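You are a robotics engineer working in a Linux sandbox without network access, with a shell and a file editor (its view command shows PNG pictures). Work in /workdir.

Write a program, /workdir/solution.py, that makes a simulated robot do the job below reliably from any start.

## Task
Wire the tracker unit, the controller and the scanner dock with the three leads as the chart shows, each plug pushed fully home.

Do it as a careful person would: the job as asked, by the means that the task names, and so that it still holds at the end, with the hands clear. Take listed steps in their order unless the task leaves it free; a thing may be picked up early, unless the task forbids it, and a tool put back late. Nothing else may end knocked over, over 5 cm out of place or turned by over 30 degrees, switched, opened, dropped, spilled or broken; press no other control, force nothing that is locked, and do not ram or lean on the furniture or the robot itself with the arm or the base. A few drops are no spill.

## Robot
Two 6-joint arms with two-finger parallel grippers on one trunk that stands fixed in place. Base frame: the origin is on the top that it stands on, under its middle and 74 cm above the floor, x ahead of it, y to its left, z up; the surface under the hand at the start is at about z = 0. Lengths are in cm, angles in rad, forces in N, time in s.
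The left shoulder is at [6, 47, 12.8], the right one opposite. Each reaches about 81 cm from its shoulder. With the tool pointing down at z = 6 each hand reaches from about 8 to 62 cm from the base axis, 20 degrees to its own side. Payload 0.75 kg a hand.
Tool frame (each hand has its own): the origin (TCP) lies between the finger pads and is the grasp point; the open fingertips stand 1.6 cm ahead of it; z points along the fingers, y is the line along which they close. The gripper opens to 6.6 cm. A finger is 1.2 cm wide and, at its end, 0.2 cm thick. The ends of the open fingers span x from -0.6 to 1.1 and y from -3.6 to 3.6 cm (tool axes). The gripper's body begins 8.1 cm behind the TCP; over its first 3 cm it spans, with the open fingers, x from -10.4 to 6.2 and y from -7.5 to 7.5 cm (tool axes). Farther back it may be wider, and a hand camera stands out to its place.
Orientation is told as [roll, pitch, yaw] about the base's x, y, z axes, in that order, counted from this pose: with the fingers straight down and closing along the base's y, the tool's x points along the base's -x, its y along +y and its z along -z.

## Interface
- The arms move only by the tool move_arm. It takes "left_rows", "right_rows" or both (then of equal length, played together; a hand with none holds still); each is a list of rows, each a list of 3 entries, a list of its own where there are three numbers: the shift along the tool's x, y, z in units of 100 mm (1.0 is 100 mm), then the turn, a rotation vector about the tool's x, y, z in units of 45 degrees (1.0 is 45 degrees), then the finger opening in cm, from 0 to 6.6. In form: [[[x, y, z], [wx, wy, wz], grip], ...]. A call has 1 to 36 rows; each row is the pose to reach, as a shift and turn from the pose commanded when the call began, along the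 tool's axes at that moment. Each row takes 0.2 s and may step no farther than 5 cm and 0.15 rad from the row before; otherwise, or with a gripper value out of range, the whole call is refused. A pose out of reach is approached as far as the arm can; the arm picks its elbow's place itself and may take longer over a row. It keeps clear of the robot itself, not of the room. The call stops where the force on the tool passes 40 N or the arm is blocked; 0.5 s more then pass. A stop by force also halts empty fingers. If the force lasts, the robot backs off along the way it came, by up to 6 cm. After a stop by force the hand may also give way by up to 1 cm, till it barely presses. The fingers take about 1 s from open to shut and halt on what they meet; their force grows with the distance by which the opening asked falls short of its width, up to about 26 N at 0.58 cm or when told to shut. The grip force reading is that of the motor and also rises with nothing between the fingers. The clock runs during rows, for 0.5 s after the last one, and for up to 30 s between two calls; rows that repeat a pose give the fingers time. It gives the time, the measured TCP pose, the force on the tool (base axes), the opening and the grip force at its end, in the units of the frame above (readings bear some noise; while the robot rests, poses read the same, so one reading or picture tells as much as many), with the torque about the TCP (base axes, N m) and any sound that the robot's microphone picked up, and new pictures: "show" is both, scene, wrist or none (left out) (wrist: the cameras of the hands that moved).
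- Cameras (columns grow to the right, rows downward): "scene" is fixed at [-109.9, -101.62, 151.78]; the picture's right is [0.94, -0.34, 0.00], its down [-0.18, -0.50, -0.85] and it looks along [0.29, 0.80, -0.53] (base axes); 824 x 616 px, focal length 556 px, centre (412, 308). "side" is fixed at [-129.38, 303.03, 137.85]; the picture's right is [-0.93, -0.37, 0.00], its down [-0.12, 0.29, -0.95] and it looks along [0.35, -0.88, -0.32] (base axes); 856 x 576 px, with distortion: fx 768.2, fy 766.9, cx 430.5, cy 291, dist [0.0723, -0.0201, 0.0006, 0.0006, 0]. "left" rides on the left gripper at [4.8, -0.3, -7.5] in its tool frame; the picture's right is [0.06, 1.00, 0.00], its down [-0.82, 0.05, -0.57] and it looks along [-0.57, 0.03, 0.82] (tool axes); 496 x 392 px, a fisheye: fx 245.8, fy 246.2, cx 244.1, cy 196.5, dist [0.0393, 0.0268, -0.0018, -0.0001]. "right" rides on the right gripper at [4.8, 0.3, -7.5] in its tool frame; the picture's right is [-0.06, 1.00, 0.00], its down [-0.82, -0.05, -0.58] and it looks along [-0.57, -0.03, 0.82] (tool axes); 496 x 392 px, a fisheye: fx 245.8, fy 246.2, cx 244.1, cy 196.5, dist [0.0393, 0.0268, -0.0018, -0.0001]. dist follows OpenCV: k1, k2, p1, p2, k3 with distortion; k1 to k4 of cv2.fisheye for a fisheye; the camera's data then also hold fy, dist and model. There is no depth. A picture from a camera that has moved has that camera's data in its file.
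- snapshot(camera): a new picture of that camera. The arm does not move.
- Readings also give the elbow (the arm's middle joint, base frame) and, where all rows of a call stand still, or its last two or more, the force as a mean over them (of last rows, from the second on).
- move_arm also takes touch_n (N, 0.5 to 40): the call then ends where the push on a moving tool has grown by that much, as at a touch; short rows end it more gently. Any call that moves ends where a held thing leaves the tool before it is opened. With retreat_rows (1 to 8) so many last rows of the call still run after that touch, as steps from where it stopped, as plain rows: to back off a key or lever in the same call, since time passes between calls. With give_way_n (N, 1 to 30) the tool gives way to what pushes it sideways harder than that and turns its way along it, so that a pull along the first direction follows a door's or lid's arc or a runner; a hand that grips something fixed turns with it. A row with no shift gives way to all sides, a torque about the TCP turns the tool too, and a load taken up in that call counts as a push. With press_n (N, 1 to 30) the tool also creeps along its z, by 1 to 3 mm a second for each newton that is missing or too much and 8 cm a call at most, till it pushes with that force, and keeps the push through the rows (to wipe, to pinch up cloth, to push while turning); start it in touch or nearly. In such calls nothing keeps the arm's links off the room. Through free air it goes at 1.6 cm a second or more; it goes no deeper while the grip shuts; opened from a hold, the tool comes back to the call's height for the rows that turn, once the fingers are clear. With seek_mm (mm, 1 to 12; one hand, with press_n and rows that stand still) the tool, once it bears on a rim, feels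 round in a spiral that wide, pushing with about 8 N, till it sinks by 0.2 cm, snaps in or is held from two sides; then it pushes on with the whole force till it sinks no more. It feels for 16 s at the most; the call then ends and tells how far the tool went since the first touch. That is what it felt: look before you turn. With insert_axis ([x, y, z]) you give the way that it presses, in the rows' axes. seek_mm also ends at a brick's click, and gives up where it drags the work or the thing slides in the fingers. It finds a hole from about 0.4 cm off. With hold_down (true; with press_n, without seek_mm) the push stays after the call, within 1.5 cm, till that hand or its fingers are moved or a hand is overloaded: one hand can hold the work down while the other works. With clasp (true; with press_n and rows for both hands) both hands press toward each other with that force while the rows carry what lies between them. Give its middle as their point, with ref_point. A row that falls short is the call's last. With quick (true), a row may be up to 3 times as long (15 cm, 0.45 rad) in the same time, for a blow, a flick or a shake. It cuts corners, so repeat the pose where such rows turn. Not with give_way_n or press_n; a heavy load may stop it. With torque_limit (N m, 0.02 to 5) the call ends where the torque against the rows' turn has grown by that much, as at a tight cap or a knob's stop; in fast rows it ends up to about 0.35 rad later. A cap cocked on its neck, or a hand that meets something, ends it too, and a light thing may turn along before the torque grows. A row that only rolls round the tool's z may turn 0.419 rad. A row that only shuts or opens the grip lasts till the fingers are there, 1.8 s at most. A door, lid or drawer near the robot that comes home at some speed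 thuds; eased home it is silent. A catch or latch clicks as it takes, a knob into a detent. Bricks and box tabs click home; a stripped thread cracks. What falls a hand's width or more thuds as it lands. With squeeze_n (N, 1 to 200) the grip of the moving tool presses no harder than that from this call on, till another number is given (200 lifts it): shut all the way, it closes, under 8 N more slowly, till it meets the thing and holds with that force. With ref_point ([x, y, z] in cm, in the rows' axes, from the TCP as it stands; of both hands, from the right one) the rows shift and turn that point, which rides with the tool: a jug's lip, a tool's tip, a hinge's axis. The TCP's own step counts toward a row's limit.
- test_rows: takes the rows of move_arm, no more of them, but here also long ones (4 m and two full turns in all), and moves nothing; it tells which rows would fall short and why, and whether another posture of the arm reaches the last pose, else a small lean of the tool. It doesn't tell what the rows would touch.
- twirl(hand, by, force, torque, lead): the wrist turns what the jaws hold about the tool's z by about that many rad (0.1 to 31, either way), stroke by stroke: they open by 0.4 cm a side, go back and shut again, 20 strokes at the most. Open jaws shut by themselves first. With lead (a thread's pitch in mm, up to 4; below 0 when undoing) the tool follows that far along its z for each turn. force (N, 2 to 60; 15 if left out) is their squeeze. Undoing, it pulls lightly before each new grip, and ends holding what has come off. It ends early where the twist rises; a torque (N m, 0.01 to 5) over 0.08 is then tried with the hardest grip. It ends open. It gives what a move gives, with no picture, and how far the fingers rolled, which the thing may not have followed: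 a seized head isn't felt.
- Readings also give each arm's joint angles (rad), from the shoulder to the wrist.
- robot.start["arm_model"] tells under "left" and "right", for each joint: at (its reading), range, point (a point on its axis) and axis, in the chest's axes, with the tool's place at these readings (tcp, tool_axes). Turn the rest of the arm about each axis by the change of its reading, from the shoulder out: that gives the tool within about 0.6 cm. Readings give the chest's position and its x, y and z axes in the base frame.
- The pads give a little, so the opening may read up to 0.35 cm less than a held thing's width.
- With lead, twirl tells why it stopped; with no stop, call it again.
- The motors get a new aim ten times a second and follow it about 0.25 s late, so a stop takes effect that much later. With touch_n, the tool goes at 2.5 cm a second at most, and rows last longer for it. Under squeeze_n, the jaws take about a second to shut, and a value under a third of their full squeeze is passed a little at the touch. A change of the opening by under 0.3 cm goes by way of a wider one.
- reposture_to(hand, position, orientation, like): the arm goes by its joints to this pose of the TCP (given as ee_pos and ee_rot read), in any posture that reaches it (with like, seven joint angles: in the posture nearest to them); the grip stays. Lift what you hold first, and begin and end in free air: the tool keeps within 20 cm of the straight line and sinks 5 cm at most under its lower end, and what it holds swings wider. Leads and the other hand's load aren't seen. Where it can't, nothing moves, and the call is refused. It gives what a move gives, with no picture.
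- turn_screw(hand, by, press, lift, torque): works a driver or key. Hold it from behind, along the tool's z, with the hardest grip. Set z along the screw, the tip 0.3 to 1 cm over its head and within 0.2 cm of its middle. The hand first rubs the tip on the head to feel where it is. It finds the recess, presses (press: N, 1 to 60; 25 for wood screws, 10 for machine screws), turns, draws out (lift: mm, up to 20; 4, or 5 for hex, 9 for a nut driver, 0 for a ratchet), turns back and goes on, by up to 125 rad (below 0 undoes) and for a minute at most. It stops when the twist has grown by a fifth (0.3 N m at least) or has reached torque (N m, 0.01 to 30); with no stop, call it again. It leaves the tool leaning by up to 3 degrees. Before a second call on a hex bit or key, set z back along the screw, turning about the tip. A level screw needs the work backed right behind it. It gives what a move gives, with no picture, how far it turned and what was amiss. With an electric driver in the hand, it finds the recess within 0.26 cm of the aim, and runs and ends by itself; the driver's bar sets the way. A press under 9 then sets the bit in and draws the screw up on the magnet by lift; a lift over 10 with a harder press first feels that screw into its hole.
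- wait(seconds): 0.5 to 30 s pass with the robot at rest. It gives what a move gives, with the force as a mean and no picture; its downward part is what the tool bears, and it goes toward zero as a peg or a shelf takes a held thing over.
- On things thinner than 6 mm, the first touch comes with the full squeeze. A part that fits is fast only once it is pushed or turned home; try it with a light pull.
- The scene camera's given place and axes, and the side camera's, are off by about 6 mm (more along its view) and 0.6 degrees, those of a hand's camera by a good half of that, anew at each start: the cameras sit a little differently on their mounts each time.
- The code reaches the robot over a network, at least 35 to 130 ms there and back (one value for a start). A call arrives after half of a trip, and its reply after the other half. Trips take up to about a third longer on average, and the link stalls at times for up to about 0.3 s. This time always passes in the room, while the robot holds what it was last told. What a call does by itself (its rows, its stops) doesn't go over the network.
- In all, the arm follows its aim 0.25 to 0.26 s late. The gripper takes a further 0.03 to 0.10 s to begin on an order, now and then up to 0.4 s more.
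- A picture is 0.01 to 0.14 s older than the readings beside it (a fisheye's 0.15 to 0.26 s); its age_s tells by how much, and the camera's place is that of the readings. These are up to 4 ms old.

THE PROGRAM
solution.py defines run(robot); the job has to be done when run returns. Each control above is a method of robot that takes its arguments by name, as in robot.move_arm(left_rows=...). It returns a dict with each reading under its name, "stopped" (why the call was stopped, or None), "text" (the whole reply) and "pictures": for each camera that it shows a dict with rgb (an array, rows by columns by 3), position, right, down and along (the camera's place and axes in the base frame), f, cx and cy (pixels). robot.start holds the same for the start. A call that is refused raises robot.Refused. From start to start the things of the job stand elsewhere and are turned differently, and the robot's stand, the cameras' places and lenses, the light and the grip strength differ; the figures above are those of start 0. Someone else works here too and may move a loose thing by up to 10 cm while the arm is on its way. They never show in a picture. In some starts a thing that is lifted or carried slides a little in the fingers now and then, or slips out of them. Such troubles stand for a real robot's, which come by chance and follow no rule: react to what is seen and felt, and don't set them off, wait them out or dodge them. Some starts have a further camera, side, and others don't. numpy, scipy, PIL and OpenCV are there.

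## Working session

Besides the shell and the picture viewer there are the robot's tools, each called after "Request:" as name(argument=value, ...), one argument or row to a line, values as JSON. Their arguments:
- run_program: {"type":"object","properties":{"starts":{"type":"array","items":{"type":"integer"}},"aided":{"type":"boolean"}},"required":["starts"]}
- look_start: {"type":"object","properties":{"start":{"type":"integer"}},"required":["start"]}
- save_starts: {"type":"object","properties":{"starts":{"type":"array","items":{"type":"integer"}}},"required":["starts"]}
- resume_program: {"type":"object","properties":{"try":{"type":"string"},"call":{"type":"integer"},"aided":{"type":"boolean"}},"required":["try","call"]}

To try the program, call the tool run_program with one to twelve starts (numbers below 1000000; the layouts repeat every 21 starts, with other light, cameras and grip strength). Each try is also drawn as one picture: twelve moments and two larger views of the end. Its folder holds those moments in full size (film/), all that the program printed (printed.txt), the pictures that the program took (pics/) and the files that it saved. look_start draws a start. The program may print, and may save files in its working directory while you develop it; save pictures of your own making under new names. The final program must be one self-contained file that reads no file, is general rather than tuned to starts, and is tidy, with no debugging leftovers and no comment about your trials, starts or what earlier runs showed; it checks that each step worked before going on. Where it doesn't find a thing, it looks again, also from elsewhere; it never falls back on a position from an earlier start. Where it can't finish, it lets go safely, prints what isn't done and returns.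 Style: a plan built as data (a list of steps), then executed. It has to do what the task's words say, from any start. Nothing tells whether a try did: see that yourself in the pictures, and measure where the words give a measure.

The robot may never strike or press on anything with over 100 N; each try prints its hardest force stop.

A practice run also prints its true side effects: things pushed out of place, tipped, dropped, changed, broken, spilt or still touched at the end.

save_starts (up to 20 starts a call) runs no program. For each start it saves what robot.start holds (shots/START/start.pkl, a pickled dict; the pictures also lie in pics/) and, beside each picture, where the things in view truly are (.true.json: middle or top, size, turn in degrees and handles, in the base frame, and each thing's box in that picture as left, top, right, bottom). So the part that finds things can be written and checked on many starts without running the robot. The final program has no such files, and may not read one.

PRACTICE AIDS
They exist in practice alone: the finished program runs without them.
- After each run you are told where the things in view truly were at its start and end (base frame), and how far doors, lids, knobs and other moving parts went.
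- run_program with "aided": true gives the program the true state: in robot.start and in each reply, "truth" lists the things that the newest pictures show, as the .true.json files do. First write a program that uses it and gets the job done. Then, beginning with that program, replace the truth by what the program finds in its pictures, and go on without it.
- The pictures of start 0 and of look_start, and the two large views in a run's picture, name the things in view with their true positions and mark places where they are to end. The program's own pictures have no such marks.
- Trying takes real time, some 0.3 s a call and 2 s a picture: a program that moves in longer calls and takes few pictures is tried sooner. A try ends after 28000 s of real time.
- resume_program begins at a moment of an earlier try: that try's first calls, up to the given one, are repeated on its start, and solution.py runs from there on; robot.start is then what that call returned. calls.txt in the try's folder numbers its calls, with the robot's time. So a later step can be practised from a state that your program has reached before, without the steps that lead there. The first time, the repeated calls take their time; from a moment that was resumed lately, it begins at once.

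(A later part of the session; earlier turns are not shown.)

```bash
cd /workdir && sed -n 1,380p src/d_job.py
```

```text
# --------------------------------------------------------------------------------------- job

PAD = np.array([0.3, 0.0, 1.13])  # the place between the pads that holds a plug's axis
IN_HAND = np.array([0.5, 0.15, 0.5, 0.03, 0.2, 0.05])
IN_SOCKET = np.array([0.6, 0.08, 0.08, 0.03, 0.05, 0.05])
AIM_OFFSETS = ((0, 0), (0, 0), (0, 0.15), (0, -0.15), (0.15, 0), (-0.15, 0), (0, 0.28), (0, -0.28))
FIRM_PUSH, GREATEST_PUSH = 16.0, 28.5
EMPTY_GAP = 0.12
FOOT_MARGIN = 0.35
AROUND_FINGERS = grid(np.linspace(-2, 2, 13), np.linspace(-3, 3, 19), [0])

# frame: the pose of the plug or piece of cable to be pinched. tool and held: the tool's pose in
# that frame, before and after the fingers have turned the thing square to them. spot: where to
# lay it down, or None if the grasp takes a plug to its socket.
Grasp = namedtuple("Grasp", "hand frame tool held opening spot", defaults=[None])


def grasp_pose(pitch, along, turn=0.0):
    """The tool's pose, in a plug's axes, that pinches it at this place along its axis."""
    T = tool_pose((0, 0, 0), 0, pitch, turn)
    return shifted(T, (along, 0, 0) - place(T, PAD))


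WORKING_PITCH = -0.3
WORKING_GRASP = grasp_pose(WORKING_PITCH, -1.7)


def lying(T):
    """A plug's pose without its roll and with only a little pitch."""
    return pose(T[:3, 3], euler(0, np.clip(-np.arcsin(T[2, 0]), -0.15, 0.15), heading(T)))


class Job:
    def __init__(self, robot):
        self.bench = Bench()
        self.hands = [Hand(robot, "left"), Hand(robot, "right")]
        self.hand = self.hands[1]  # the hand at work
        self.wiring = {}  # socket: colour
        self.seen = {}  # socket: where its plug was last seen
        self.clutter = {colour: np.zeros(TABLE.shape[:2]) for colour in LEADS}
        self.hold = None  # the pose of the held plug in the tool's axes
        self.tried = []  # the tool's pose in each grasp so far
        self.entered = set()  # the sockets that a plug has been put into

    # ---- looking

    def use(self, hand):
        if hand is not self.hand:
            self.hand.travel(self.hand.rest)
        self.hand = hand

    def masked(self, view):
        """The pixels taken up by the fingers and by the plugs in the sockets."""
        hidden = view.hidden
        for name, colour in self.bench.plugged.items():
            lead = LEADS[colour]
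            hidden = hidden | covered(view, self.bench.socket(name), lead.body, lead.boot)
        return hidden

    def look(self):
        view = self.hand.snap()
        if self.bench.locate(view, self.masked(view)):
            self.hand.learn(view)
        return view

    def survey(self):
        """Calibrates the hand cameras and finds the units."""
        groups = [[] for _ in self.hands]
        for x, z, pitch, places in ((21, 17, -0.58, (36, 20, 4)), (19, 15, -0.55, (28, 12, -2)),
                                    (22, 19, -0.5, (41, 24, 8))):
            for hand, views in zip(self.hands, groups):
                self.use(hand)
                for y in places:
                    hand.travel(tool_pose((x, y * hand.side, z), 0, pitch))
                    views.append(hand.snap())
                hand.travel(tool_pose((18, 20 * hand.side, 18), 0, 0.2))
                hand.mount = calibrate_mount(views + [hand.snap()])
                for view in views:
                    view.mount = hand.mount
                    view.mask_fingers()
            try:
                self.bench.survey(groups)
            except Trouble as trouble:
                print("looking again:", trouble)
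                continue
            for hand, views in zip(self.hands, groups):
                for view in views:
                    hand.learn(view)
            return
        raise Trouble("the units are not found")

    def read_chart(self):
        """Rules out the sockets that no line leaves, until two are left for each lead."""
        controller, lines = self.bench.units["controller"], {}
        self.use(min(self.hands, key=lambda hand: hand.radius(controller)))
        for yaw, x in product((0, 0.25, -0.25), (0, 5, -6)):
            self.hand.travel(controller @ tool_pose((x, 0, 19), 0, -0.58, yaw))
            lines.update(lines_on_chart(self.hand.snap(), controller))
            wiring = {name: colour for name, colour in COLOUR_FOR.items() if lines.get(name, True)}
            if sorted(wiring.values()) == sorted(2 * list(LEADS)):
                self.wiring = wiring
                return
        raise Trouble("the chart cannot be read")

    def note_leads(self, view, colour):
        """Notes where cables lie, and returns the loose plugs of a colour in the picture."""
        hidden = self.masked(view)
        pixels, shown = from_above(view, hidden)
        for other in LEADS:
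            self.clutter[other][shown] = sample(likeness(view.smooth, other), pixels[shown])
        return find_plugs(view, colour, hidden)

    def search(self, colours, attempt=0):
        """Looks over the whole table and gives each empty socket a loose plug of its lead."""
        sightings = {colour: [] for colour in colours}
        x, z, pitch, places = ((21, 19, 0.3, (42, 14)), (27, 16, 0.2, (52, 32, 8)),
                               (16, 22, 0.45, (28, 6)))[attempt]
        for hand in sorted(self.hands, key=lambda hand: hand is not self.hand):
            self.use(hand)
            for y in places:
                hand.travel(tool_pose((x, y * hand.side, z), 0, pitch))
                view = self.look()
                for colour in colours:
                    for T, share in self.note_leads(view, colour):
                        far = np.linalg.norm(T[:3, 3] - view.camera[:3, 3])
                        sightings[colour].append((0.02 * far - share, T))
        for colour in colours:
            self.assign(colour, ranked(sightings[colour]))

    def assign(self, colour, sightings):
        """Gives each empty socket of a lead the nearer plug; the best sightings come first."""
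        empty = [name for name in self.wiring
                 if self.wiring[name] == colour and name not in self.bench.plugged]
        plugs = []
        for T in sightings:
            if len(plugs) < len(empty) and all(distance(T, other) > 6 for other in plugs):
                plugs.append(T)
        for name in empty:
            self.seen.pop(name, None)
        costs = [distance(self.bench.socket(name), T) ** 2 for name in empty for T in plugs]
        pairs = zip(*linear_sum_assignment(np.reshape(costs, (len(empty), len(plugs)))))
        self.seen.update({empty[i]: plugs[j] for i, j in pairs})

    def hands_for(self, name):
        """The hands, the one nearer to the socket first."""
        return sorted(self.hands, key=lambda hand: hand.radius(self.bench.socket(name)))

    def nearest_plug(self, name, view, limit):
        plugs = [T for T, _ in self.note_leads(view, self.wiring[name])]
        distances = [distance(T, self.seen[name]) for T in plugs]
        return lying(plugs[np.argmin(distances)]) if plugs and min(distances) < limit else None

    def look_down(self, target, yaw=0.0):
        """Looks at a place on the table from as nearly above it as the robot's body allows."""
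        above = flat_pose(*target[:2, 3], yaw) @ tool_pose((3, 0, SAFE_HEIGHT), 0, 0.2)
        out = above[:2, 3] - self.hand.shoulder
        above[:2, 3] += out * max(0, 19 / np.linalg.norm(out) - 1)
        above[0, 3] = max(above[0, 3], np.sqrt(max(0, 13 ** 2 - above[1, 3] ** 2)))
        self.hand.travel(self.hand.raised(above, SAFE_HEIGHT))
        return self.look()

    def find(self, name):
        """Looks down on the loose plug for a socket, searching for it if it has gone."""
        for attempt in range(4):
            if name in self.seen:
                middle = self.seen[name] @ MIDDLE
                self.use(min(self.hands_for(name), key=lambda hand: max(hand.radius(middle), 51)))
                plug = self.nearest_plug(name, self.look_down(middle), 14)
                if plug is not None:
                    self.seen[name] = plug
                    return plug
            if attempt < 3:
                self.search([self.wiring[name]], attempt)
        raise Trouble("the plug is not found")

    def see_held(self, name):
        """Measures how the plug lies in the fingers; returns its tip in the socket's axes."""
        hand, colour = self.hand, self.wiring[name]
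        lead, view = LEADS[colour], hand.snap()
        guess = view.tool @ self.hold
        for slid in (0, -0.7, 0.7):
            plug, share = follow_plug(view, colour, guess @ pose((slid, 0, 0)), IN_HAND, True)
            if share > 0.7:
                break
        else:
            raise Trouble("the plug is not seen in the fingers")
        hold = inverse(view.tool) @ plug
        up = unit_vectors(np.cross(hold[:3, 0], (0, 1, 0)))
        self.hold = pose(hold[:3, 3], np.array([hold[:3, 0], np.cross(up, hold[:3, 0]), up]).T)
        hidden = self.masked(view) | covered(view, plug, lead.body, lead.pin, lead.boot)
        if self.bench.locate(view, hidden):
            hand.learn(view)
        self.seen[name] = view.tool @ self.hold
        return place(inverse(self.bench.socket(name)) @ self.seen[name], (lead.length, 0, 0))

    # ---- planning

    def littered(self, points, colours=LEADS):
        """The share of these places on the table where a lead lies."""
        return np.mean(np.max([on_table(self.clutter[colour], points) for colour in colours], 0))

    def hindrance(self, plug, along, skew, opening):
        """How much lies beside a plug where the fingers would come down and close."""
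        half = opening / 2 + 0.5
        swept = place(flat_pose(along, 0, skew),
                      grid(np.linspace(-0.8, 0.8, 7), np.linspace(-half, half, 25), [0]))
        own_width = np.where((-3.6 < swept[:, 0]) & (swept[:, 0] < 0.6), 1.3, 0.9)
        return self.littered(place(plug, swept[np.abs(swept[:, 1]) > own_width]))

    def fits(self, tool, opening, margin=0.6):
        """Whether the hand can come down to this pose and shut, clear of units and their plugs."""
        above = [shifted(tool, (0, 0, z)) for z in (0, 1.5, 3, 5, 8)]
        return min(self.bench.clearance(above, hand_points(opening)),
                   self.bench.clearance([tool], hand_points(1.0))) > margin

    def reaches(self, hand, *tools, margin=0.0):
        poses = [hand.tool]
        for tool in tools:
            poses += hand.way_over(poses[-1], tool, SAFE_HEIGHT if len(poses) == 1 else 8)
        return hand.reaches(poses[1:], margin)

    def free_spots(self, name, plug):
        """Places from which the working grasp can take a plug to this socket, the best first."""
        socket, inserter = self.bench.socket(name), self.hands_for(name)[0]
        others = [colour for colour in LEADS if colour != self.wiring[name]]
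        area, spots = box_points((-4, 1), (-2.5, 2.5), (0, 0)), []
        area = np.r_[area, area + 0.4, area - 0.4]
        for x, y, turn in grid(range(-20, -5, 2), range(-18, 19, 2), (0, 0.5, -0.5, 1, -1)):
            spot = socket @ flat_pose(x, y, turn, PLUG_RADIUS - SOCKET_HEIGHT)
            taking, way = spot @ WORKING_GRASP, distance(spot, plug)
            if 22 < inserter.radius(taking) < 54 and distance(taking, np.eye(4)) > 15 and way > 2.5:
                cost = 0.3 * way + 0.2 * np.hypot(x + 10, y) + 2 * abs(turn)
                cost += 2 * abs(wrapped(heading(spot) - heading(plug)))
                spots.append((cost + 60 * self.littered(place(spot, area), others), spot))
        return ranked(spots)

    def choose_spot(self, spots, hand, start, held):
        """The best of the spots to which a hand can carry a plug from the tool's pose start."""
        untwisted = (spot for spot in spots if abs(lean_of(spot @ held) - lean_of(start))[2] < 2.9)
        usable = (spot for spot in islice(untwisted, 200)
                  if self.fits(spot @ WORKING_GRASP, 4, 1.5) and self.fits(spot @ held, 3.5, 1.0))
        return next((spot for spot in islice(usable, 0, 16, 3)
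                     if self.reaches(hand, start, spot @ held, margin=1.0)), None)

    def grasp_options(self, hand, sites, direct):
        """Ways to pinch at one of the sites (frame, place along it, cost), the best first.
        Direct ones leave the hand turned as a socket needs it."""
        pitches = (WORKING_PITCH,) if direct else (-0.55, -0.3, -0.1, 0.1, 0.3, 0.5)
        skews, options = (0, 0.4, -0.4, 0.75, -0.75), []
        for (frame, along, site_cost), skew, width in product(sites, skews, (4.0, 2.9)):
            opening = min((width + 1.2 * abs(np.sin(skew))) / np.cos(skew), WIDE_OPEN)
            hindrance = self.hindrance(frame, along, skew, opening)
            greatest_skew = (0.4 * (along > -2)) if direct else (0.4 if along > 0 else 0.75)
            if direct and hindrance > 0.03 or abs(skew) > greatest_skew:
                continue
            for pitch, flip in product(pitches, (0,) if direct else (0, np.pi)):
                tool = grasp_pose(pitch, along, flip + skew)
                room, turn = hand.room(frame @ tool, opening), abs(lean_of(frame @ tool)[2])
                repeats = sum(np.exp(-apart(frame @ tool, earlier) / 5) for earlier in self.tried)
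                cost = (site_cost + (4 - width) / 2 + 2 * abs(pitch - WORKING_PITCH) + 3 * abs(skew)
                        + turn + 100 * hindrance + 3 * max(0, 1.5 - room) + 2 * repeats)
                if room > -1 and not (direct and repeats > 1.5):
                    held = grasp_pose(pitch, along, flip)
                    options.append((cost, Grasp(hand, frame, tool, held, opening)))
        return (grasp for grasp in ranked(options)
                if self.fits(grasp.frame @ grasp.tool, grasp.opening))

    def within_reach(self, options, margin):
        """Those of the best options that the arm reaches with this margin."""
        for grasp in islice(options, 50):
            hand, start = grasp.hand, grasp.frame @ grasp.tool
            self.use(hand)
            if abs(hand.grip - grasp.opening) > 0.4 and hand.room(start, WIDE_OPEN) < 3.5:
                hand.set_grip(grasp.opening)  # the reach is reckoned with the fingers as they stand
            if self.reaches(hand, start, margin=margin):
                yield grasp

    def choose_grasp(self, name, margin):
        """The best way to take a plug: straight to its socket, or else to a better place."""
        plug, socket, spots = self.seen[name], self.bench.socket(name), None
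        hands = sorted(self.hands, key=lambda hand: hand is not self.hand)
        pin_end = max(0.8, LEADS[self.wiring[name]].length - 0.6)
        working = {-1.7: 0, -2.1: 0.4, -1.35: 0.4}  # place along the plug: cost
        anywhere = {**working, -0.7: 0.5, -2.7: 0.5, 0.8: 1.5, pin_end: 1.5, -3.7: 1.5}
        for direct, hand in product((True, False), hands):
            if hand.radius(plug) > 59 or direct and hand.radius(socket) > 57:
                continue
            sites = [(plug, *site) for site in (working if direct else anywhere).items()]
            for grasp in self.within_reach(self.grasp_options(hand, sites, direct), margin):
                if direct and self.reaches(hand, plug @ grasp.tool, socket @ grasp.held):
                    return grasp
                if not direct:
                    spots = spots or self.free_spots(name, plug)
                    spot = self.choose_spot(spots, hand, plug @ grasp.tool, grasp.held)
                    if spot is not None:
                        return grasp._replace(spot=spot)
        return None

    def cable_grasps(self, pieces, start):
        """Ways to pinch a cable at one of its pieces, as near to a pose on it as may be."""
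        sites = [(piece, 0, 0.2 * distance(piece, start)) for piece in pieces
                 if 2 < distance(piece, start) < 22]
        return self.within_reach(self.grasp_options(self.hand, sites, False), 1.2)

    def choose_tow(self, name):
        """The best way to pinch a plug's cable and draw the plug into the open."""
        hand, plug, colour = self.hand, self.seen[name], self.wiring[name]
        target = plug @ pose((-11, 0, 0))
        self.clutter[colour][:] = 0
        self.note_leads(self.look_down(target, hand.bearing(target[:3, 3])), colour)
        ways = [(spot - plug)[:3, 3] * (1, 1, 0) for spot in self.free_spots(name, plug)
                if distance(spot, plug) > 7]
        for grasp in self.cable_grasps(cable_pieces(self.clutter[colour]), plug @ pose((-4, 0, 0))):
            slack = distance(grasp.frame, plug)
            ends = [pose(plug[:3, 3] + way + slack * unit_vectors(way), grasp.frame[:3, :3])
                    for way in ways]
            end = self.choose_spot(ends, hand, grasp.frame @ grasp.tool, grasp.held)
            if end is not None:
                return grasp._replace(spot=end)
        return None

    def choose_pull(self, name, contact):
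        """The best way to draw a socket's cable away from its contact with the arm's foot,
        without drawing it taut."""
        hand, colour = self.hand, self.wiring[name]
        anchor = self.bench.socket(name) @ pose((-4.2, 0, 0))
        others = [other for other in LEADS if other != colour]
        pieces = [T for T in cable_pieces(self.clutter[colour]) if distance(T, anchor) > 10]
        outward = euler(0, 0, hand.bearing(contact[:3, 3]))[:, 0]
        for grasp in self.cable_grasps(pieces, contact):
            length = 1.0 + distance(anchor, contact) + distance(contact, grasp.frame)
            way = 7 * unit_vectors(toward(contact, grasp.frame) + 0.5 * outward)
            ends = [shifted(grasp.frame, euler(0, 0, turn) @ way)
                    for turn in sorted(np.linspace(-0.6, 0.6, 9), key=abs)]
            ends = [shifted(end, toward(end, anchor) * max(0, distance(end, anchor) - length))
                    for end in ends]
            ends.sort(key=lambda end: self.littered(place(end, AROUND_FINGERS), others).round(2))
            end = self.choose_spot(ends, hand, grasp.frame @ grasp.tool, grasp.held)
            if end is not None:
                return grasp._replace(spot=end)
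        raise Trouble("the lead cannot be drawn away from the arm's foot")

    # ---- moving plugs

    def approach(self, name, grasp):
        """Brings the open fingers down round the plug. False if it turns out to lie elsewhere."""
        hand, plug = grasp.hand, grasp.frame
        self.tried.append(plug @ grasp.tool)
        hand.travel(hand.raised(plug @ grasp.tool, 8.7), grasp.opening)
        for height, limit in ((3, 6.0), (0.1, 4.0)):
            found = self.nearest_plug(name, self.look(), 14)
            if found is None:
                return False
            self.seen[name] = found
            goal = found @ grasp.tool
            if (apart(found, plug) > limit or not self.fits(goal, grasp.opening, 0.3)
                    or not hand.reaches([goal], 0.2)):
                return False
            plug = found
            hand.settle(shifted(goal, (0, 0, height)), speed=1.5)
        return self.centre(name, grasp.tool, ON_TABLE)

    def centre(self, name, tool, spread):
        """Corrects the open fingers' place round the plug by sight, and keeps them off the table.
        Tells whether they stand right."""
        hand, rise = self.hand, 0.0
        for rounds_left in range(4, -1, -1):
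            view = self.look()
            plug, share = follow_plug(view, self.wiring[name], self.seen[name], spread)
            if share < 0.5:
                return False
            self.seen[name] = lying(plug)
            miss = (self.seen[name] @ tool - view.tool)[:3, 3]
            if hand.rests_on_something:
                rise = max(rise, -miss[2]) + 0.12
            elif np.linalg.norm(miss + (0, 0, rise)) < (0.17 if rounds_left > 1 else 0.4):
                return rise < 0.5
            if rounds_left:
                hand.settle(shifted(self.seen[name] @ tool, (0, 0, rise)), speed=1.0)
        return False
```

```bash
cd /workdir && sed -n 381,708p src/d_job.py; cat src/dbg.py
```

```text
    def tow(self, name, grasp):
        """Pinches a cable, with the fingertips on the table, and takes it to the grasp's spot."""
        hand, frame, colour = grasp.hand, grasp.frame, self.wiring[name]
        self.tried.append(frame @ grasp.tool)
        hand.travel(shifted(frame @ grasp.tool, (0, 0, 4)), grasp.opening)
        self.note_leads(self.look(), colour)
        offsets = np.linspace(-1.5, 1.5, 31)
        strip = box_points((-1, 1), (-0.2, 0.2), (0, 0))
        amounts = [self.littered(place(frame, strip + (0, y, 0)), [colour]) for y in offsets]
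        goal = frame @ pose((0, offsets[np.argmax(amounts)], 0)) @ grasp.tool
        hand.move(shifted(goal, (0, 0, 0.8)), speed=1.0)
        hand.lower(shifted(goal, (0, 0, -1.4)), 0.2)
        self.pinch(grasp.held)
        self.lay_down(name, grasp.spot)

    def pinch(self, held):
        self.hand.set_grip(0)
        if self.hand.gap < EMPTY_GAP:
            raise Trouble("the fingers closed on nothing")
        self.hold = inverse(held)

    def carry(self, name, goal, height):
        """Takes the held plug to a pose of the tool, past the units and the plugs in them."""
        hand, lead = self.hand, LEADS[self.wiring[name]]
        points = np.r_[hand_points(hand.gap), place(self.hold, np.r_[lead.pin, lead.body][::3])]
        start = hand.tool
        margin = min(1.0, self.bench.clearance([start, goal], points) - 0.2)
        room = min(1.5, hand.room(start, hand.gap), hand.room(goal, hand.gap)) - 0.5
        for level, ahead in product((height, 9, 11, SAFE_HEIGHT), (0, -4, 4, -8, 8, 12)):
            via = shifted(start, (ahead, 0, 0))
            poses = line(start, via, 2.5) + hand.way_over(via, goal, level)
            if (self.bench.clearance(poses, points) > margin
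                    and all(hand.room(T, hand.gap) > room for T in poses) and hand.reaches(poses)):
                hand.move(*poses)
                return
        raise Trouble("there is no free way for the plug")

    def lay_down(self, name, spot):
        hand = self.hand
        goal = spot @ inverse(self.hold)
        self.carry(name, shifted(goal, (0, 0, 2)), 4)
        self.look()
        hand.lower(shifted(goal, (0, 0, 0.25)), 0.4)
        self.release(3.5)
        self.lift()

    def release(self, opening):
        self.hold = None
        self.hand.set_grip(opening)

    def aim(self, name, depth, offset=(0, 0)):
        """The tool's pose that puts the held plug's tip this deep into the socket."""
        length = LEADS[self.wiring[name]].length
        return self.bench.socket(name) @ pose((depth - length, *offset)) @ inverse(self.hold)

    def push(self, name, stance, depth, force, offset):
        """Pushes along the socket's axis with the tool turned as in the stance; the fingers swivel
        on the plug only to stay off the unit. Returns the tip's place."""
        hand = self.hand
        pinched = place(self.hold, place(inverse(self.hold), PAD) * [1, 0, 0])
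        point = place(self.aim(name, depth, offset), pinched)
        for swivel in np.arange(0, 0.3, 0.03):
            goal = pose(point, stance[:3, :3] @ euler(0, -swivel, 0)) @ pose(-pinched)
            if self.bench.clearance([goal], hand_points(hand.gap)) > 0.45:
                break
        hand.bear(goal, force * self.bench.socket(name)[:3, 0], point)
        return self.see_held(name)

    def well_held(self):
        pad = place(inverse(self.hold), PAD)
        slant = np.arccos(np.clip(self.hold[:3, 0] @ WORKING_GRASP[0, :3], -1, 1))
        return -2.7 < pad[0] < -1.1 and abs(pad[2]) < 0.7 and slant < 0.3

    def require_good_hold(self):
        if not self.well_held():
            raise Trouble("the plug has shifted in the fingers")

    def inserted(self, name):
        """Whether the plug, as last seen, has half of its pin in the socket or more."""
        plug = inverse(self.bench.socket(name)) @ self.seen[name]
        depth, *aside = place(plug, (LEADS[self.wiring[name]].length / 2, 0, 0))
        return depth > 0 and np.hypot(*aside) < 0.8

    def enter(self, name):
        """Aims the tip at the hole and pushes lightly until it is in. Returns the tip's place."""
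        hand = self.hand
        self.see_held(name)
        self.require_good_hold()
        self.entered.add(name)
        hand.poise(self.aim(name, -1.2))
        self.see_held(name)
        for offset in np.array(AIM_OFFSETS) + (0, LEADS[self.wiring[name]].rise):
            self.require_good_hold()
            for _ in range(4):
                hand.poise(self.aim(name, -0.6, offset))
                if np.linalg.norm(self.see_held(name)[1:] - offset) < 0.13:
                    break
            stance = self.aim(name, 0)
            for force in (1.5, 4.5, 8):
                tip = self.push(name, stance, 0.3, force, offset)
                if tip[0] > 0.22:
                    return tip
                if tip[0] < 0.1 and np.linalg.norm(tip[1:]) > 0.3:
                    break
            self.push(name, stance, -0.7, 0, offset)
        raise Trouble("the plug does not find the hole")

    def drive_home(self, name, tip):
        """Pushes harder and harder until the plug has snapped in and goes no further, then lets
        go of it. Tells whether it got that far."""
        hand, length = self.hand, LEADS[self.wiring[name]].length
        stance, offset = self.aim(name, 0), np.clip(tip[1:], -0.15, 0.15)
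        force, home = 4.0, False
        while force <= GREATEST_PUSH and not home:
            before, tip = tip, self.push(name, stance, min(tip[0] + 0.3, length), force, offset)
            advance, felt = tip[0] - before[0], -hand.force @ self.bench.socket(name)[:3, 0]
            firm = min(force, felt) >= FIRM_PUSH or force > GREATEST_PUSH - 3
            home = firm and advance < 0.06 and tip[0] > length - 0.3
            force = max(force + (3 if advance < 0.15 else 0.3), FIRM_PUSH * ("snap" in hand.heard))
            if not self.well_held():
                home = False
                break
        self.push(name, stance, tip[0], 0, offset)
        if not self.inserted(name):
            raise Trouble("the plug does not go in")
        self.release(3.2)
        return home

    def depth_short(self, name):
        """How far the plug stands out from its home in the socket; None if it is not there."""
        colour, socket, view = self.wiring[name], self.bench.socket(name), self.look()
        for out in np.arange(0, LEADS[colour].length, 0.8):
            plug, share = follow_plug(view, colour, socket @ pose((-out, 0, 0)), IN_SOCKET)
            seat = (inverse(socket) @ plug)[:3, 3]
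            if share > 0.6 and np.hypot(*seat[1:]) < 0.8:
                self.seen[name] = plug
                return -seat[0] - 0.7 * seat[2]  # taken along the line of sight to the axis
        return None

    def seat(self, name):
        """With the open hand at a socket: grasps the plug that sticks in it and pushes it home."""
        self.bench.plugged.pop(name, None)
        self.hand.settle(lying(self.seen[name]) @ WORKING_GRASP, speed=1.0)
        if not self.centre(name, WORKING_GRASP, IN_SOCKET):
            raise Trouble("the plug has left the socket")
        self.pinch(WORKING_GRASP)
        return self.drive_home(name, self.see_held(name))

    def confirm(self, name, pushed_home):
        """Sees that the plug is home, pushing it again if it is not, and lifts the hand."""
        for allowed in (0.125, 0.16, 0.2, 0.25):
            short = self.depth_short(name)
            if short is None:
                break
            if pushed_home and short < allowed:
                self.bench.plugged[name] = self.wiring[name]
                self.lift()
                return
            pushed_home = self.seat(name)
        raise Trouble("the plug is not home")

    def lift(self):
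        hand, tool = self.hand, self.hand.tool
        if tool[2, 3] < SAFE_HEIGHT - 1:
            near = self.bench.clearance([tool], hand_points(hand.gap)) < 1.5
            hand.move(hand.raised(shifted(tool, (-0.8 * near, 0, 3)), 0),
                      hand.raised(shifted(tool, (-1.2 * near, 0, 3)), SAFE_HEIGHT), speed=1.5)

    def look_at_socket(self, name):
        self.use(self.hands_for(name)[0])
        self.hand.travel(shifted(self.bench.socket(name) @ WORKING_GRASP, (-2, 0, 6)), 4.0)
        self.bench.plugged.pop(name, None)

    # ---- steps

    def connect(self, name):
        if name in self.bench.plugged:
            return
        if name in self.entered:
            self.look_at_socket(name)
            if self.depth_short(name) is not None:
                self.confirm(name, False)
                return
        for _ in range(8):
            plug = self.find(name)
            grasp = self.choose_grasp(name, 0.8)
            tow = None if grasp else self.choose_tow(name)
            if tow:
                self.tow(name, tow)
                self.seen[name] = shifted(plug, 7 * toward(plug, tow.spot))
                continue
            grasp = grasp or self.choose_grasp(name, 0.2)
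            if grasp is None:
                raise Trouble("no hand can take the plug where it lies")
            if not self.approach(name, grasp):
                continue
            self.pinch(grasp.held)
            self.hand.move(shifted(self.hand.tool, (0, 0, 1.2)), speed=0.4)
            if grasp.spot is not None:
                self.lay_down(name, grasp.spot)
                self.seen[name] = grasp.spot
                continue
            self.see_held(name)
            self.require_good_hold()
            self.carry(name, self.aim(name, -1.8), 8)
            self.confirm(name, self.drive_home(name, self.enter(name)))
            return
        raise Trouble("the plug could not be taken")

    def clear(self, name):
        """Sees that the cable from a socket does not lie against the foot of the nearer arm."""
        hand, socket, colour = self.hands_for(name)[0], self.bench.socket(name), self.wiring[name]
        self.use(hand)
        for _ in range(8):
            hand.travel(socket @ tool_pose((-8.5, 0, 13), 0, 0.3))
            self.clutter[colour][:] = 0
            view = self.look()
            self.note_leads(view, colour)
            cable = TABLE[self.clutter[colour] > 0.5]
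            near = cable[hand.from_foot(view, cable) < FOOT_MARGIN]
            if len(near) < 3:
                return
            self.tow(name, self.choose_pull(name, pose(near.mean(0))))
        raise Trouble("the lead lies against the arm's foot")

    def check(self, name):
        if name in self.bench.plugged:
            self.look_at_socket(name)
            self.confirm(name, True)

    def put_aside(self, name):
        """Draws the held plug back from its socket and lays it down if there is a good place."""
        hand, tip = self.hand, (LEADS[self.wiring[name]].length, 0, 0)
        depth, *aside = place(inverse(self.bench.socket(name)) @ hand.tool @ self.hold, tip)
        if depth > -1 and np.hypot(*aside) < 2.5:
            hand.move(shifted(hand.tool, (-1.5 - depth, 0, 0)), speed=0.7)
        plug = hand.tool @ self.hold
        spot = self.choose_spot(self.free_spots(name, plug), hand, hand.tool, inverse(self.hold))
        if spot is not None:
            self.lay_down(name, spot)
            self.seen[name] = spot

    def let_go(self, name):
        """Lays down what the hand holds, unless it sticks in its socket, and lifts the hand."""
        hand = self.hand
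        if self.hold is not None and name not in self.bench.plugged:
            self.seen[name] = hand.tool @ self.hold
            if self.inserted(name):
                self.hold = None
            elif hand.gap > EMPTY_GAP:
                with reported("while laying the plug aside"):
                    self.put_aside(name)
        if self.hold is not None and hand.gap > EMPTY_GAP:
            with reported("while lowering the plug"):
                height = (hand.tool @ self.hold)[2, 3]
                hand.lower(shifted(hand.tool, (0, 0, min(0, 1.2 - height))), 0.4)
        with reported("while lifting the hand"):
            self.release(max(hand.grip, 3.5))
            self.lift()

    def withdraw(self):
        for hand in self.hands:
            with reported(f"while withdrawing the {hand.name} hand"):
                hand.travel(hand.rest)


# -------------------------------------------------------------------------------------- plan

Step = namedtuple("Step", "action socket")
TRIES = 5


def make_plan(job):
    """The steps. A plug that lies where another lead will hang goes before that lead. Otherwise
    the longest lead is last, and the plugs nearest to the trunk are first."""
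    sockets = {name: job.bench.socket(name) for name in job.wiring}
    plugs = {name: job.seen.get(name, sockets[name]) @ MIDDLE for name in job.wiring}

    def cost(name):
        total = 0.002 * min(distance(plugs[name], np.eye(4)), 25)
        for other in job.wiring:
            x, y, _ = place(inverse(sockets[name]), plugs[other][:3, 3])
            if job.wiring[other] == job.wiring[name]:
                total += 0.002 * distance(sockets[name], sockets[other])
            elif other in waiting:
                total += np.clip(1 + x / 25, 0, 1) * np.clip(1.5 - abs(y) / 5, 0, 1)
        return total

    waiting, order = list(job.wiring), []
    while waiting:
        order.append(min(waiting, key=cost))
        waiting.remove(order[-1])
    outer = [name for name in order if job.hands_for(name)[0].radius(sockets[name]) < 30]
    return ([Step("connect", name) for name in order] + [Step("clear", name) for name in outer]
            + [Step("check", name) for name in order])


def execute(job, plan):
    """Runs the steps. One that fails is tried again after the other connections."""
    queue, failures = deque(plan), Counter()
    while queue:
        action, name = queue.popleft()
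        try:
            getattr(job, action)(name)
        except Trouble as trouble:
            print(f"{action} {name}: {trouble}")
            job.let_go(name)
            failures[name] += 1
            if failures[name] < TRIES:
                connections = [step for step in queue if step.action == "connect"]
                checks = [step for step in plan if step.action != "connect"]
                queue = deque(connections + [Step("connect", name)] + checks)


def run(robot):
    job = Job(robot)
    with reported("stopped"):
        job.survey()
        job.read_chart()
        job.search(LEADS)
        execute(job, make_plan(job))
    job.withdraw()
    missing = [name for name in job.wiring if name not in job.bench.plugged]
    if missing or not job.wiring:
        print("not connected:", ", ".join(missing) or "all three leads")
    else:
        print("all three leads are connected")


import pickle, time, functools, traceback
np.set_printoptions(precision=2, suppress=True, linewidth=200)
def show(T): return np.r_[T[:3,3],np.degrees(Rotation.from_matrix(T[:3,:3]).as_euler('xyz'))]
def showt(T): return np.r_[T[:3,3],np.degrees(lean_of(T))]
def deg(t): return np.r_[t[:3],np.degrees(t[3:])]
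TR=open('trace.txt','w'); LOG=[]; VIEWS={}; JOB=[]
def ncall(): return len(LOG)
def tr(*a): print('%4d'%ncall(),*a,file=TR,flush=True)
class Logged:
    def __init__(s, robot): s.r=robot; s.start=robot.start; s.Refused=robot.Refused; s.last=robot.start
    def __getattr__(s, n):
        f=getattr(s.r,n)
        def g(**k):
            try: r=f(**k)
            except s.r.Refused as e:
                LOG.append((n,k,str(e))); tr('REFUSED',n,e); raise
            LOG.append((n,k,{a:b for a,b in r.items() if a!='pictures'}))
            if n=='move_arm':
                s.last=r
                if r.get('heard'): tr('   SOUND',r['heard'])
                if r['stopped']: tr('   STOPPED',r['stopped'])
                for l in r['text'].split('\n'):
                    if 'out of reach' in l: tr('   ',l[:60],'...',l[-90:])
            return r
        return g
def wrap(cls,name,post=None,pre=None):
    f=getattr(cls,name)
    def g(self,*a,**k):
        if pre: pre(self,*a,**k)
        r=f(self,*a,**k)
        if post: post(self,r,*a,**k)
        return r
    setattr(cls,name,g)
PENDING=[]
def pack(n,v):
    d={k:x for k,x in v.__dict__.items() if k not in('rgb','smooth','hidden')}
    d['jpg']=cv2.imencode('.jpg',v.rgb,[1,97])[1]; VIEWS[n]=d
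def keep(h,v):
    v.hand=h.name; PENDING.append((ncall(),v))
    while len(PENDING)>(9 if ncall()<24 else 2): pack(*PENDING.pop(0))
wrap(Hand,'snap',keep)
NLOC=[0]
wrap(Bench,'locate',lambda s,r,*a: NLOC.__setitem__(0,r))
QS=[0]; _fp=follow_plug
def follow_plug(*a,**k):
    r=_fp(*a,**k); QS[0]=r[1]; return r
def force(j): 
    l=j.hand.robot.last; return np.array(l.get(j.hand.name+'_mean force',l[j.hand.name+'_ft_force']))
wrap(Job,'survey',lambda j,r: tr('units',[show(T)[[0,1,5]] for T in j.bench.units.values()],[show(h.mount)[:3] for h in j.hands]))
wrap(Job,'read_chart',lambda j,r: tr('wiring',j.wiring))
wrap(Job,'search',lambda j,r,*a: tr('search',a[1:],{n:show(T)[[0,1,5]] for n,T in j.seen.items() if n not in j.bench.plugged}))
wrap(Job,'connect',pre=lambda j,n,*a,**k: tr('===== connect',n,a,k,'t=%.0f'%j.hand.robot.last['time_s']))
wrap(Job,'check',pre=lambda j,n: tr('===== check',n))
wrap(Job,'let_go',pre=lambda j,n: tr('===== let_go',n,traceback.format_exc().split('\n')[-2]))
wrap(Job,'nearest_plug',lambda j,r,*a: tr('  plug',None if r is None else show(r),'loc',NLOC[0],'tool',showt(j.hand.tool)))
def trg(j,g,n,*a):
    if g is None: tr(' grasp none',a)
    else: tr(' grasp' if a else ' TOW',a,g.hand.name,showt(g.frame@g.tool),'along %.1f open %.1f room %.1f'%(place(g.tool,PAD)[0],g.opening,g.hand.room(g.frame@g.tool,g.opening)),None if g.spot is None else show(g.spot)[[0,1,5]])
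wrap(Job,'choose_grasp',trg); wrap(Job,'choose_tow',trg); wrap(Job,'choose_pull',lambda j,g,c,p: (tr(' PULL contact',p[:3,3]),trg(j,g,c)))
wrap(Job,'clear',pre=lambda j,n: tr('===== clear',n))
wrap(Hand,'from_foot',lambda h,r,v,p: tr('  from foot %.2f loc %d'%(r.min(initial=99),NLOC[0])))
wrap(Job,'centre',lambda j,r,n,tool,*a: tr('  centre',r,show(j.seen[n]),'q %.2f'%QS[0],'off',deg(twist_between(j.hand.tool,j.seen[n]@tool)),'F',force(j)))
wrap(Job,'pinch',lambda j,r,*a: tr('  pinch',j.hand.gap,showt(j.hand.tool),force(j)))
wrap(Job,'see_held',lambda j,t,n: tr('  held q %.2f loc %d pad'%(QS[0],NLOC[0]),place(inverse(j.hold),PAD),'rot',show(WORKING_GRASP@j.hold)[4:],'tip',t,show(inverse(j.bench.socket(n))@j.seen[n])[4:],'F',force(j),j.hand.gap))
wrap(Job,'push',pre=lambda j,n,st,*a: tr(' push',np.round(a[:2],2),np.array(a[2:])))
wrap(Job,'depth_short',lambda j,r,n: tr('  short',r if r is None else round(r,2),'q %.2f loc %d'%(QS[0],NLOC[0]),show(inverse(j.bench.socket(n))@j.seen[n])))
wrap(Job,'lay_down',lambda j,r,*a: tr('  laid',showt(j.hand.tool),force(j)))
wrap(Job,'__init__',lambda j,r,*a: JOB.append(j))
_run=run
def run(robot):
    robot=Logged(robot)
    try: _run(robot)
    finally:
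        while PENDING: pack(*PENDING.pop(0))
        pickle.dump((LOG,VIEWS,JOB[0].bench.units),open('log.pkl','wb'))
```

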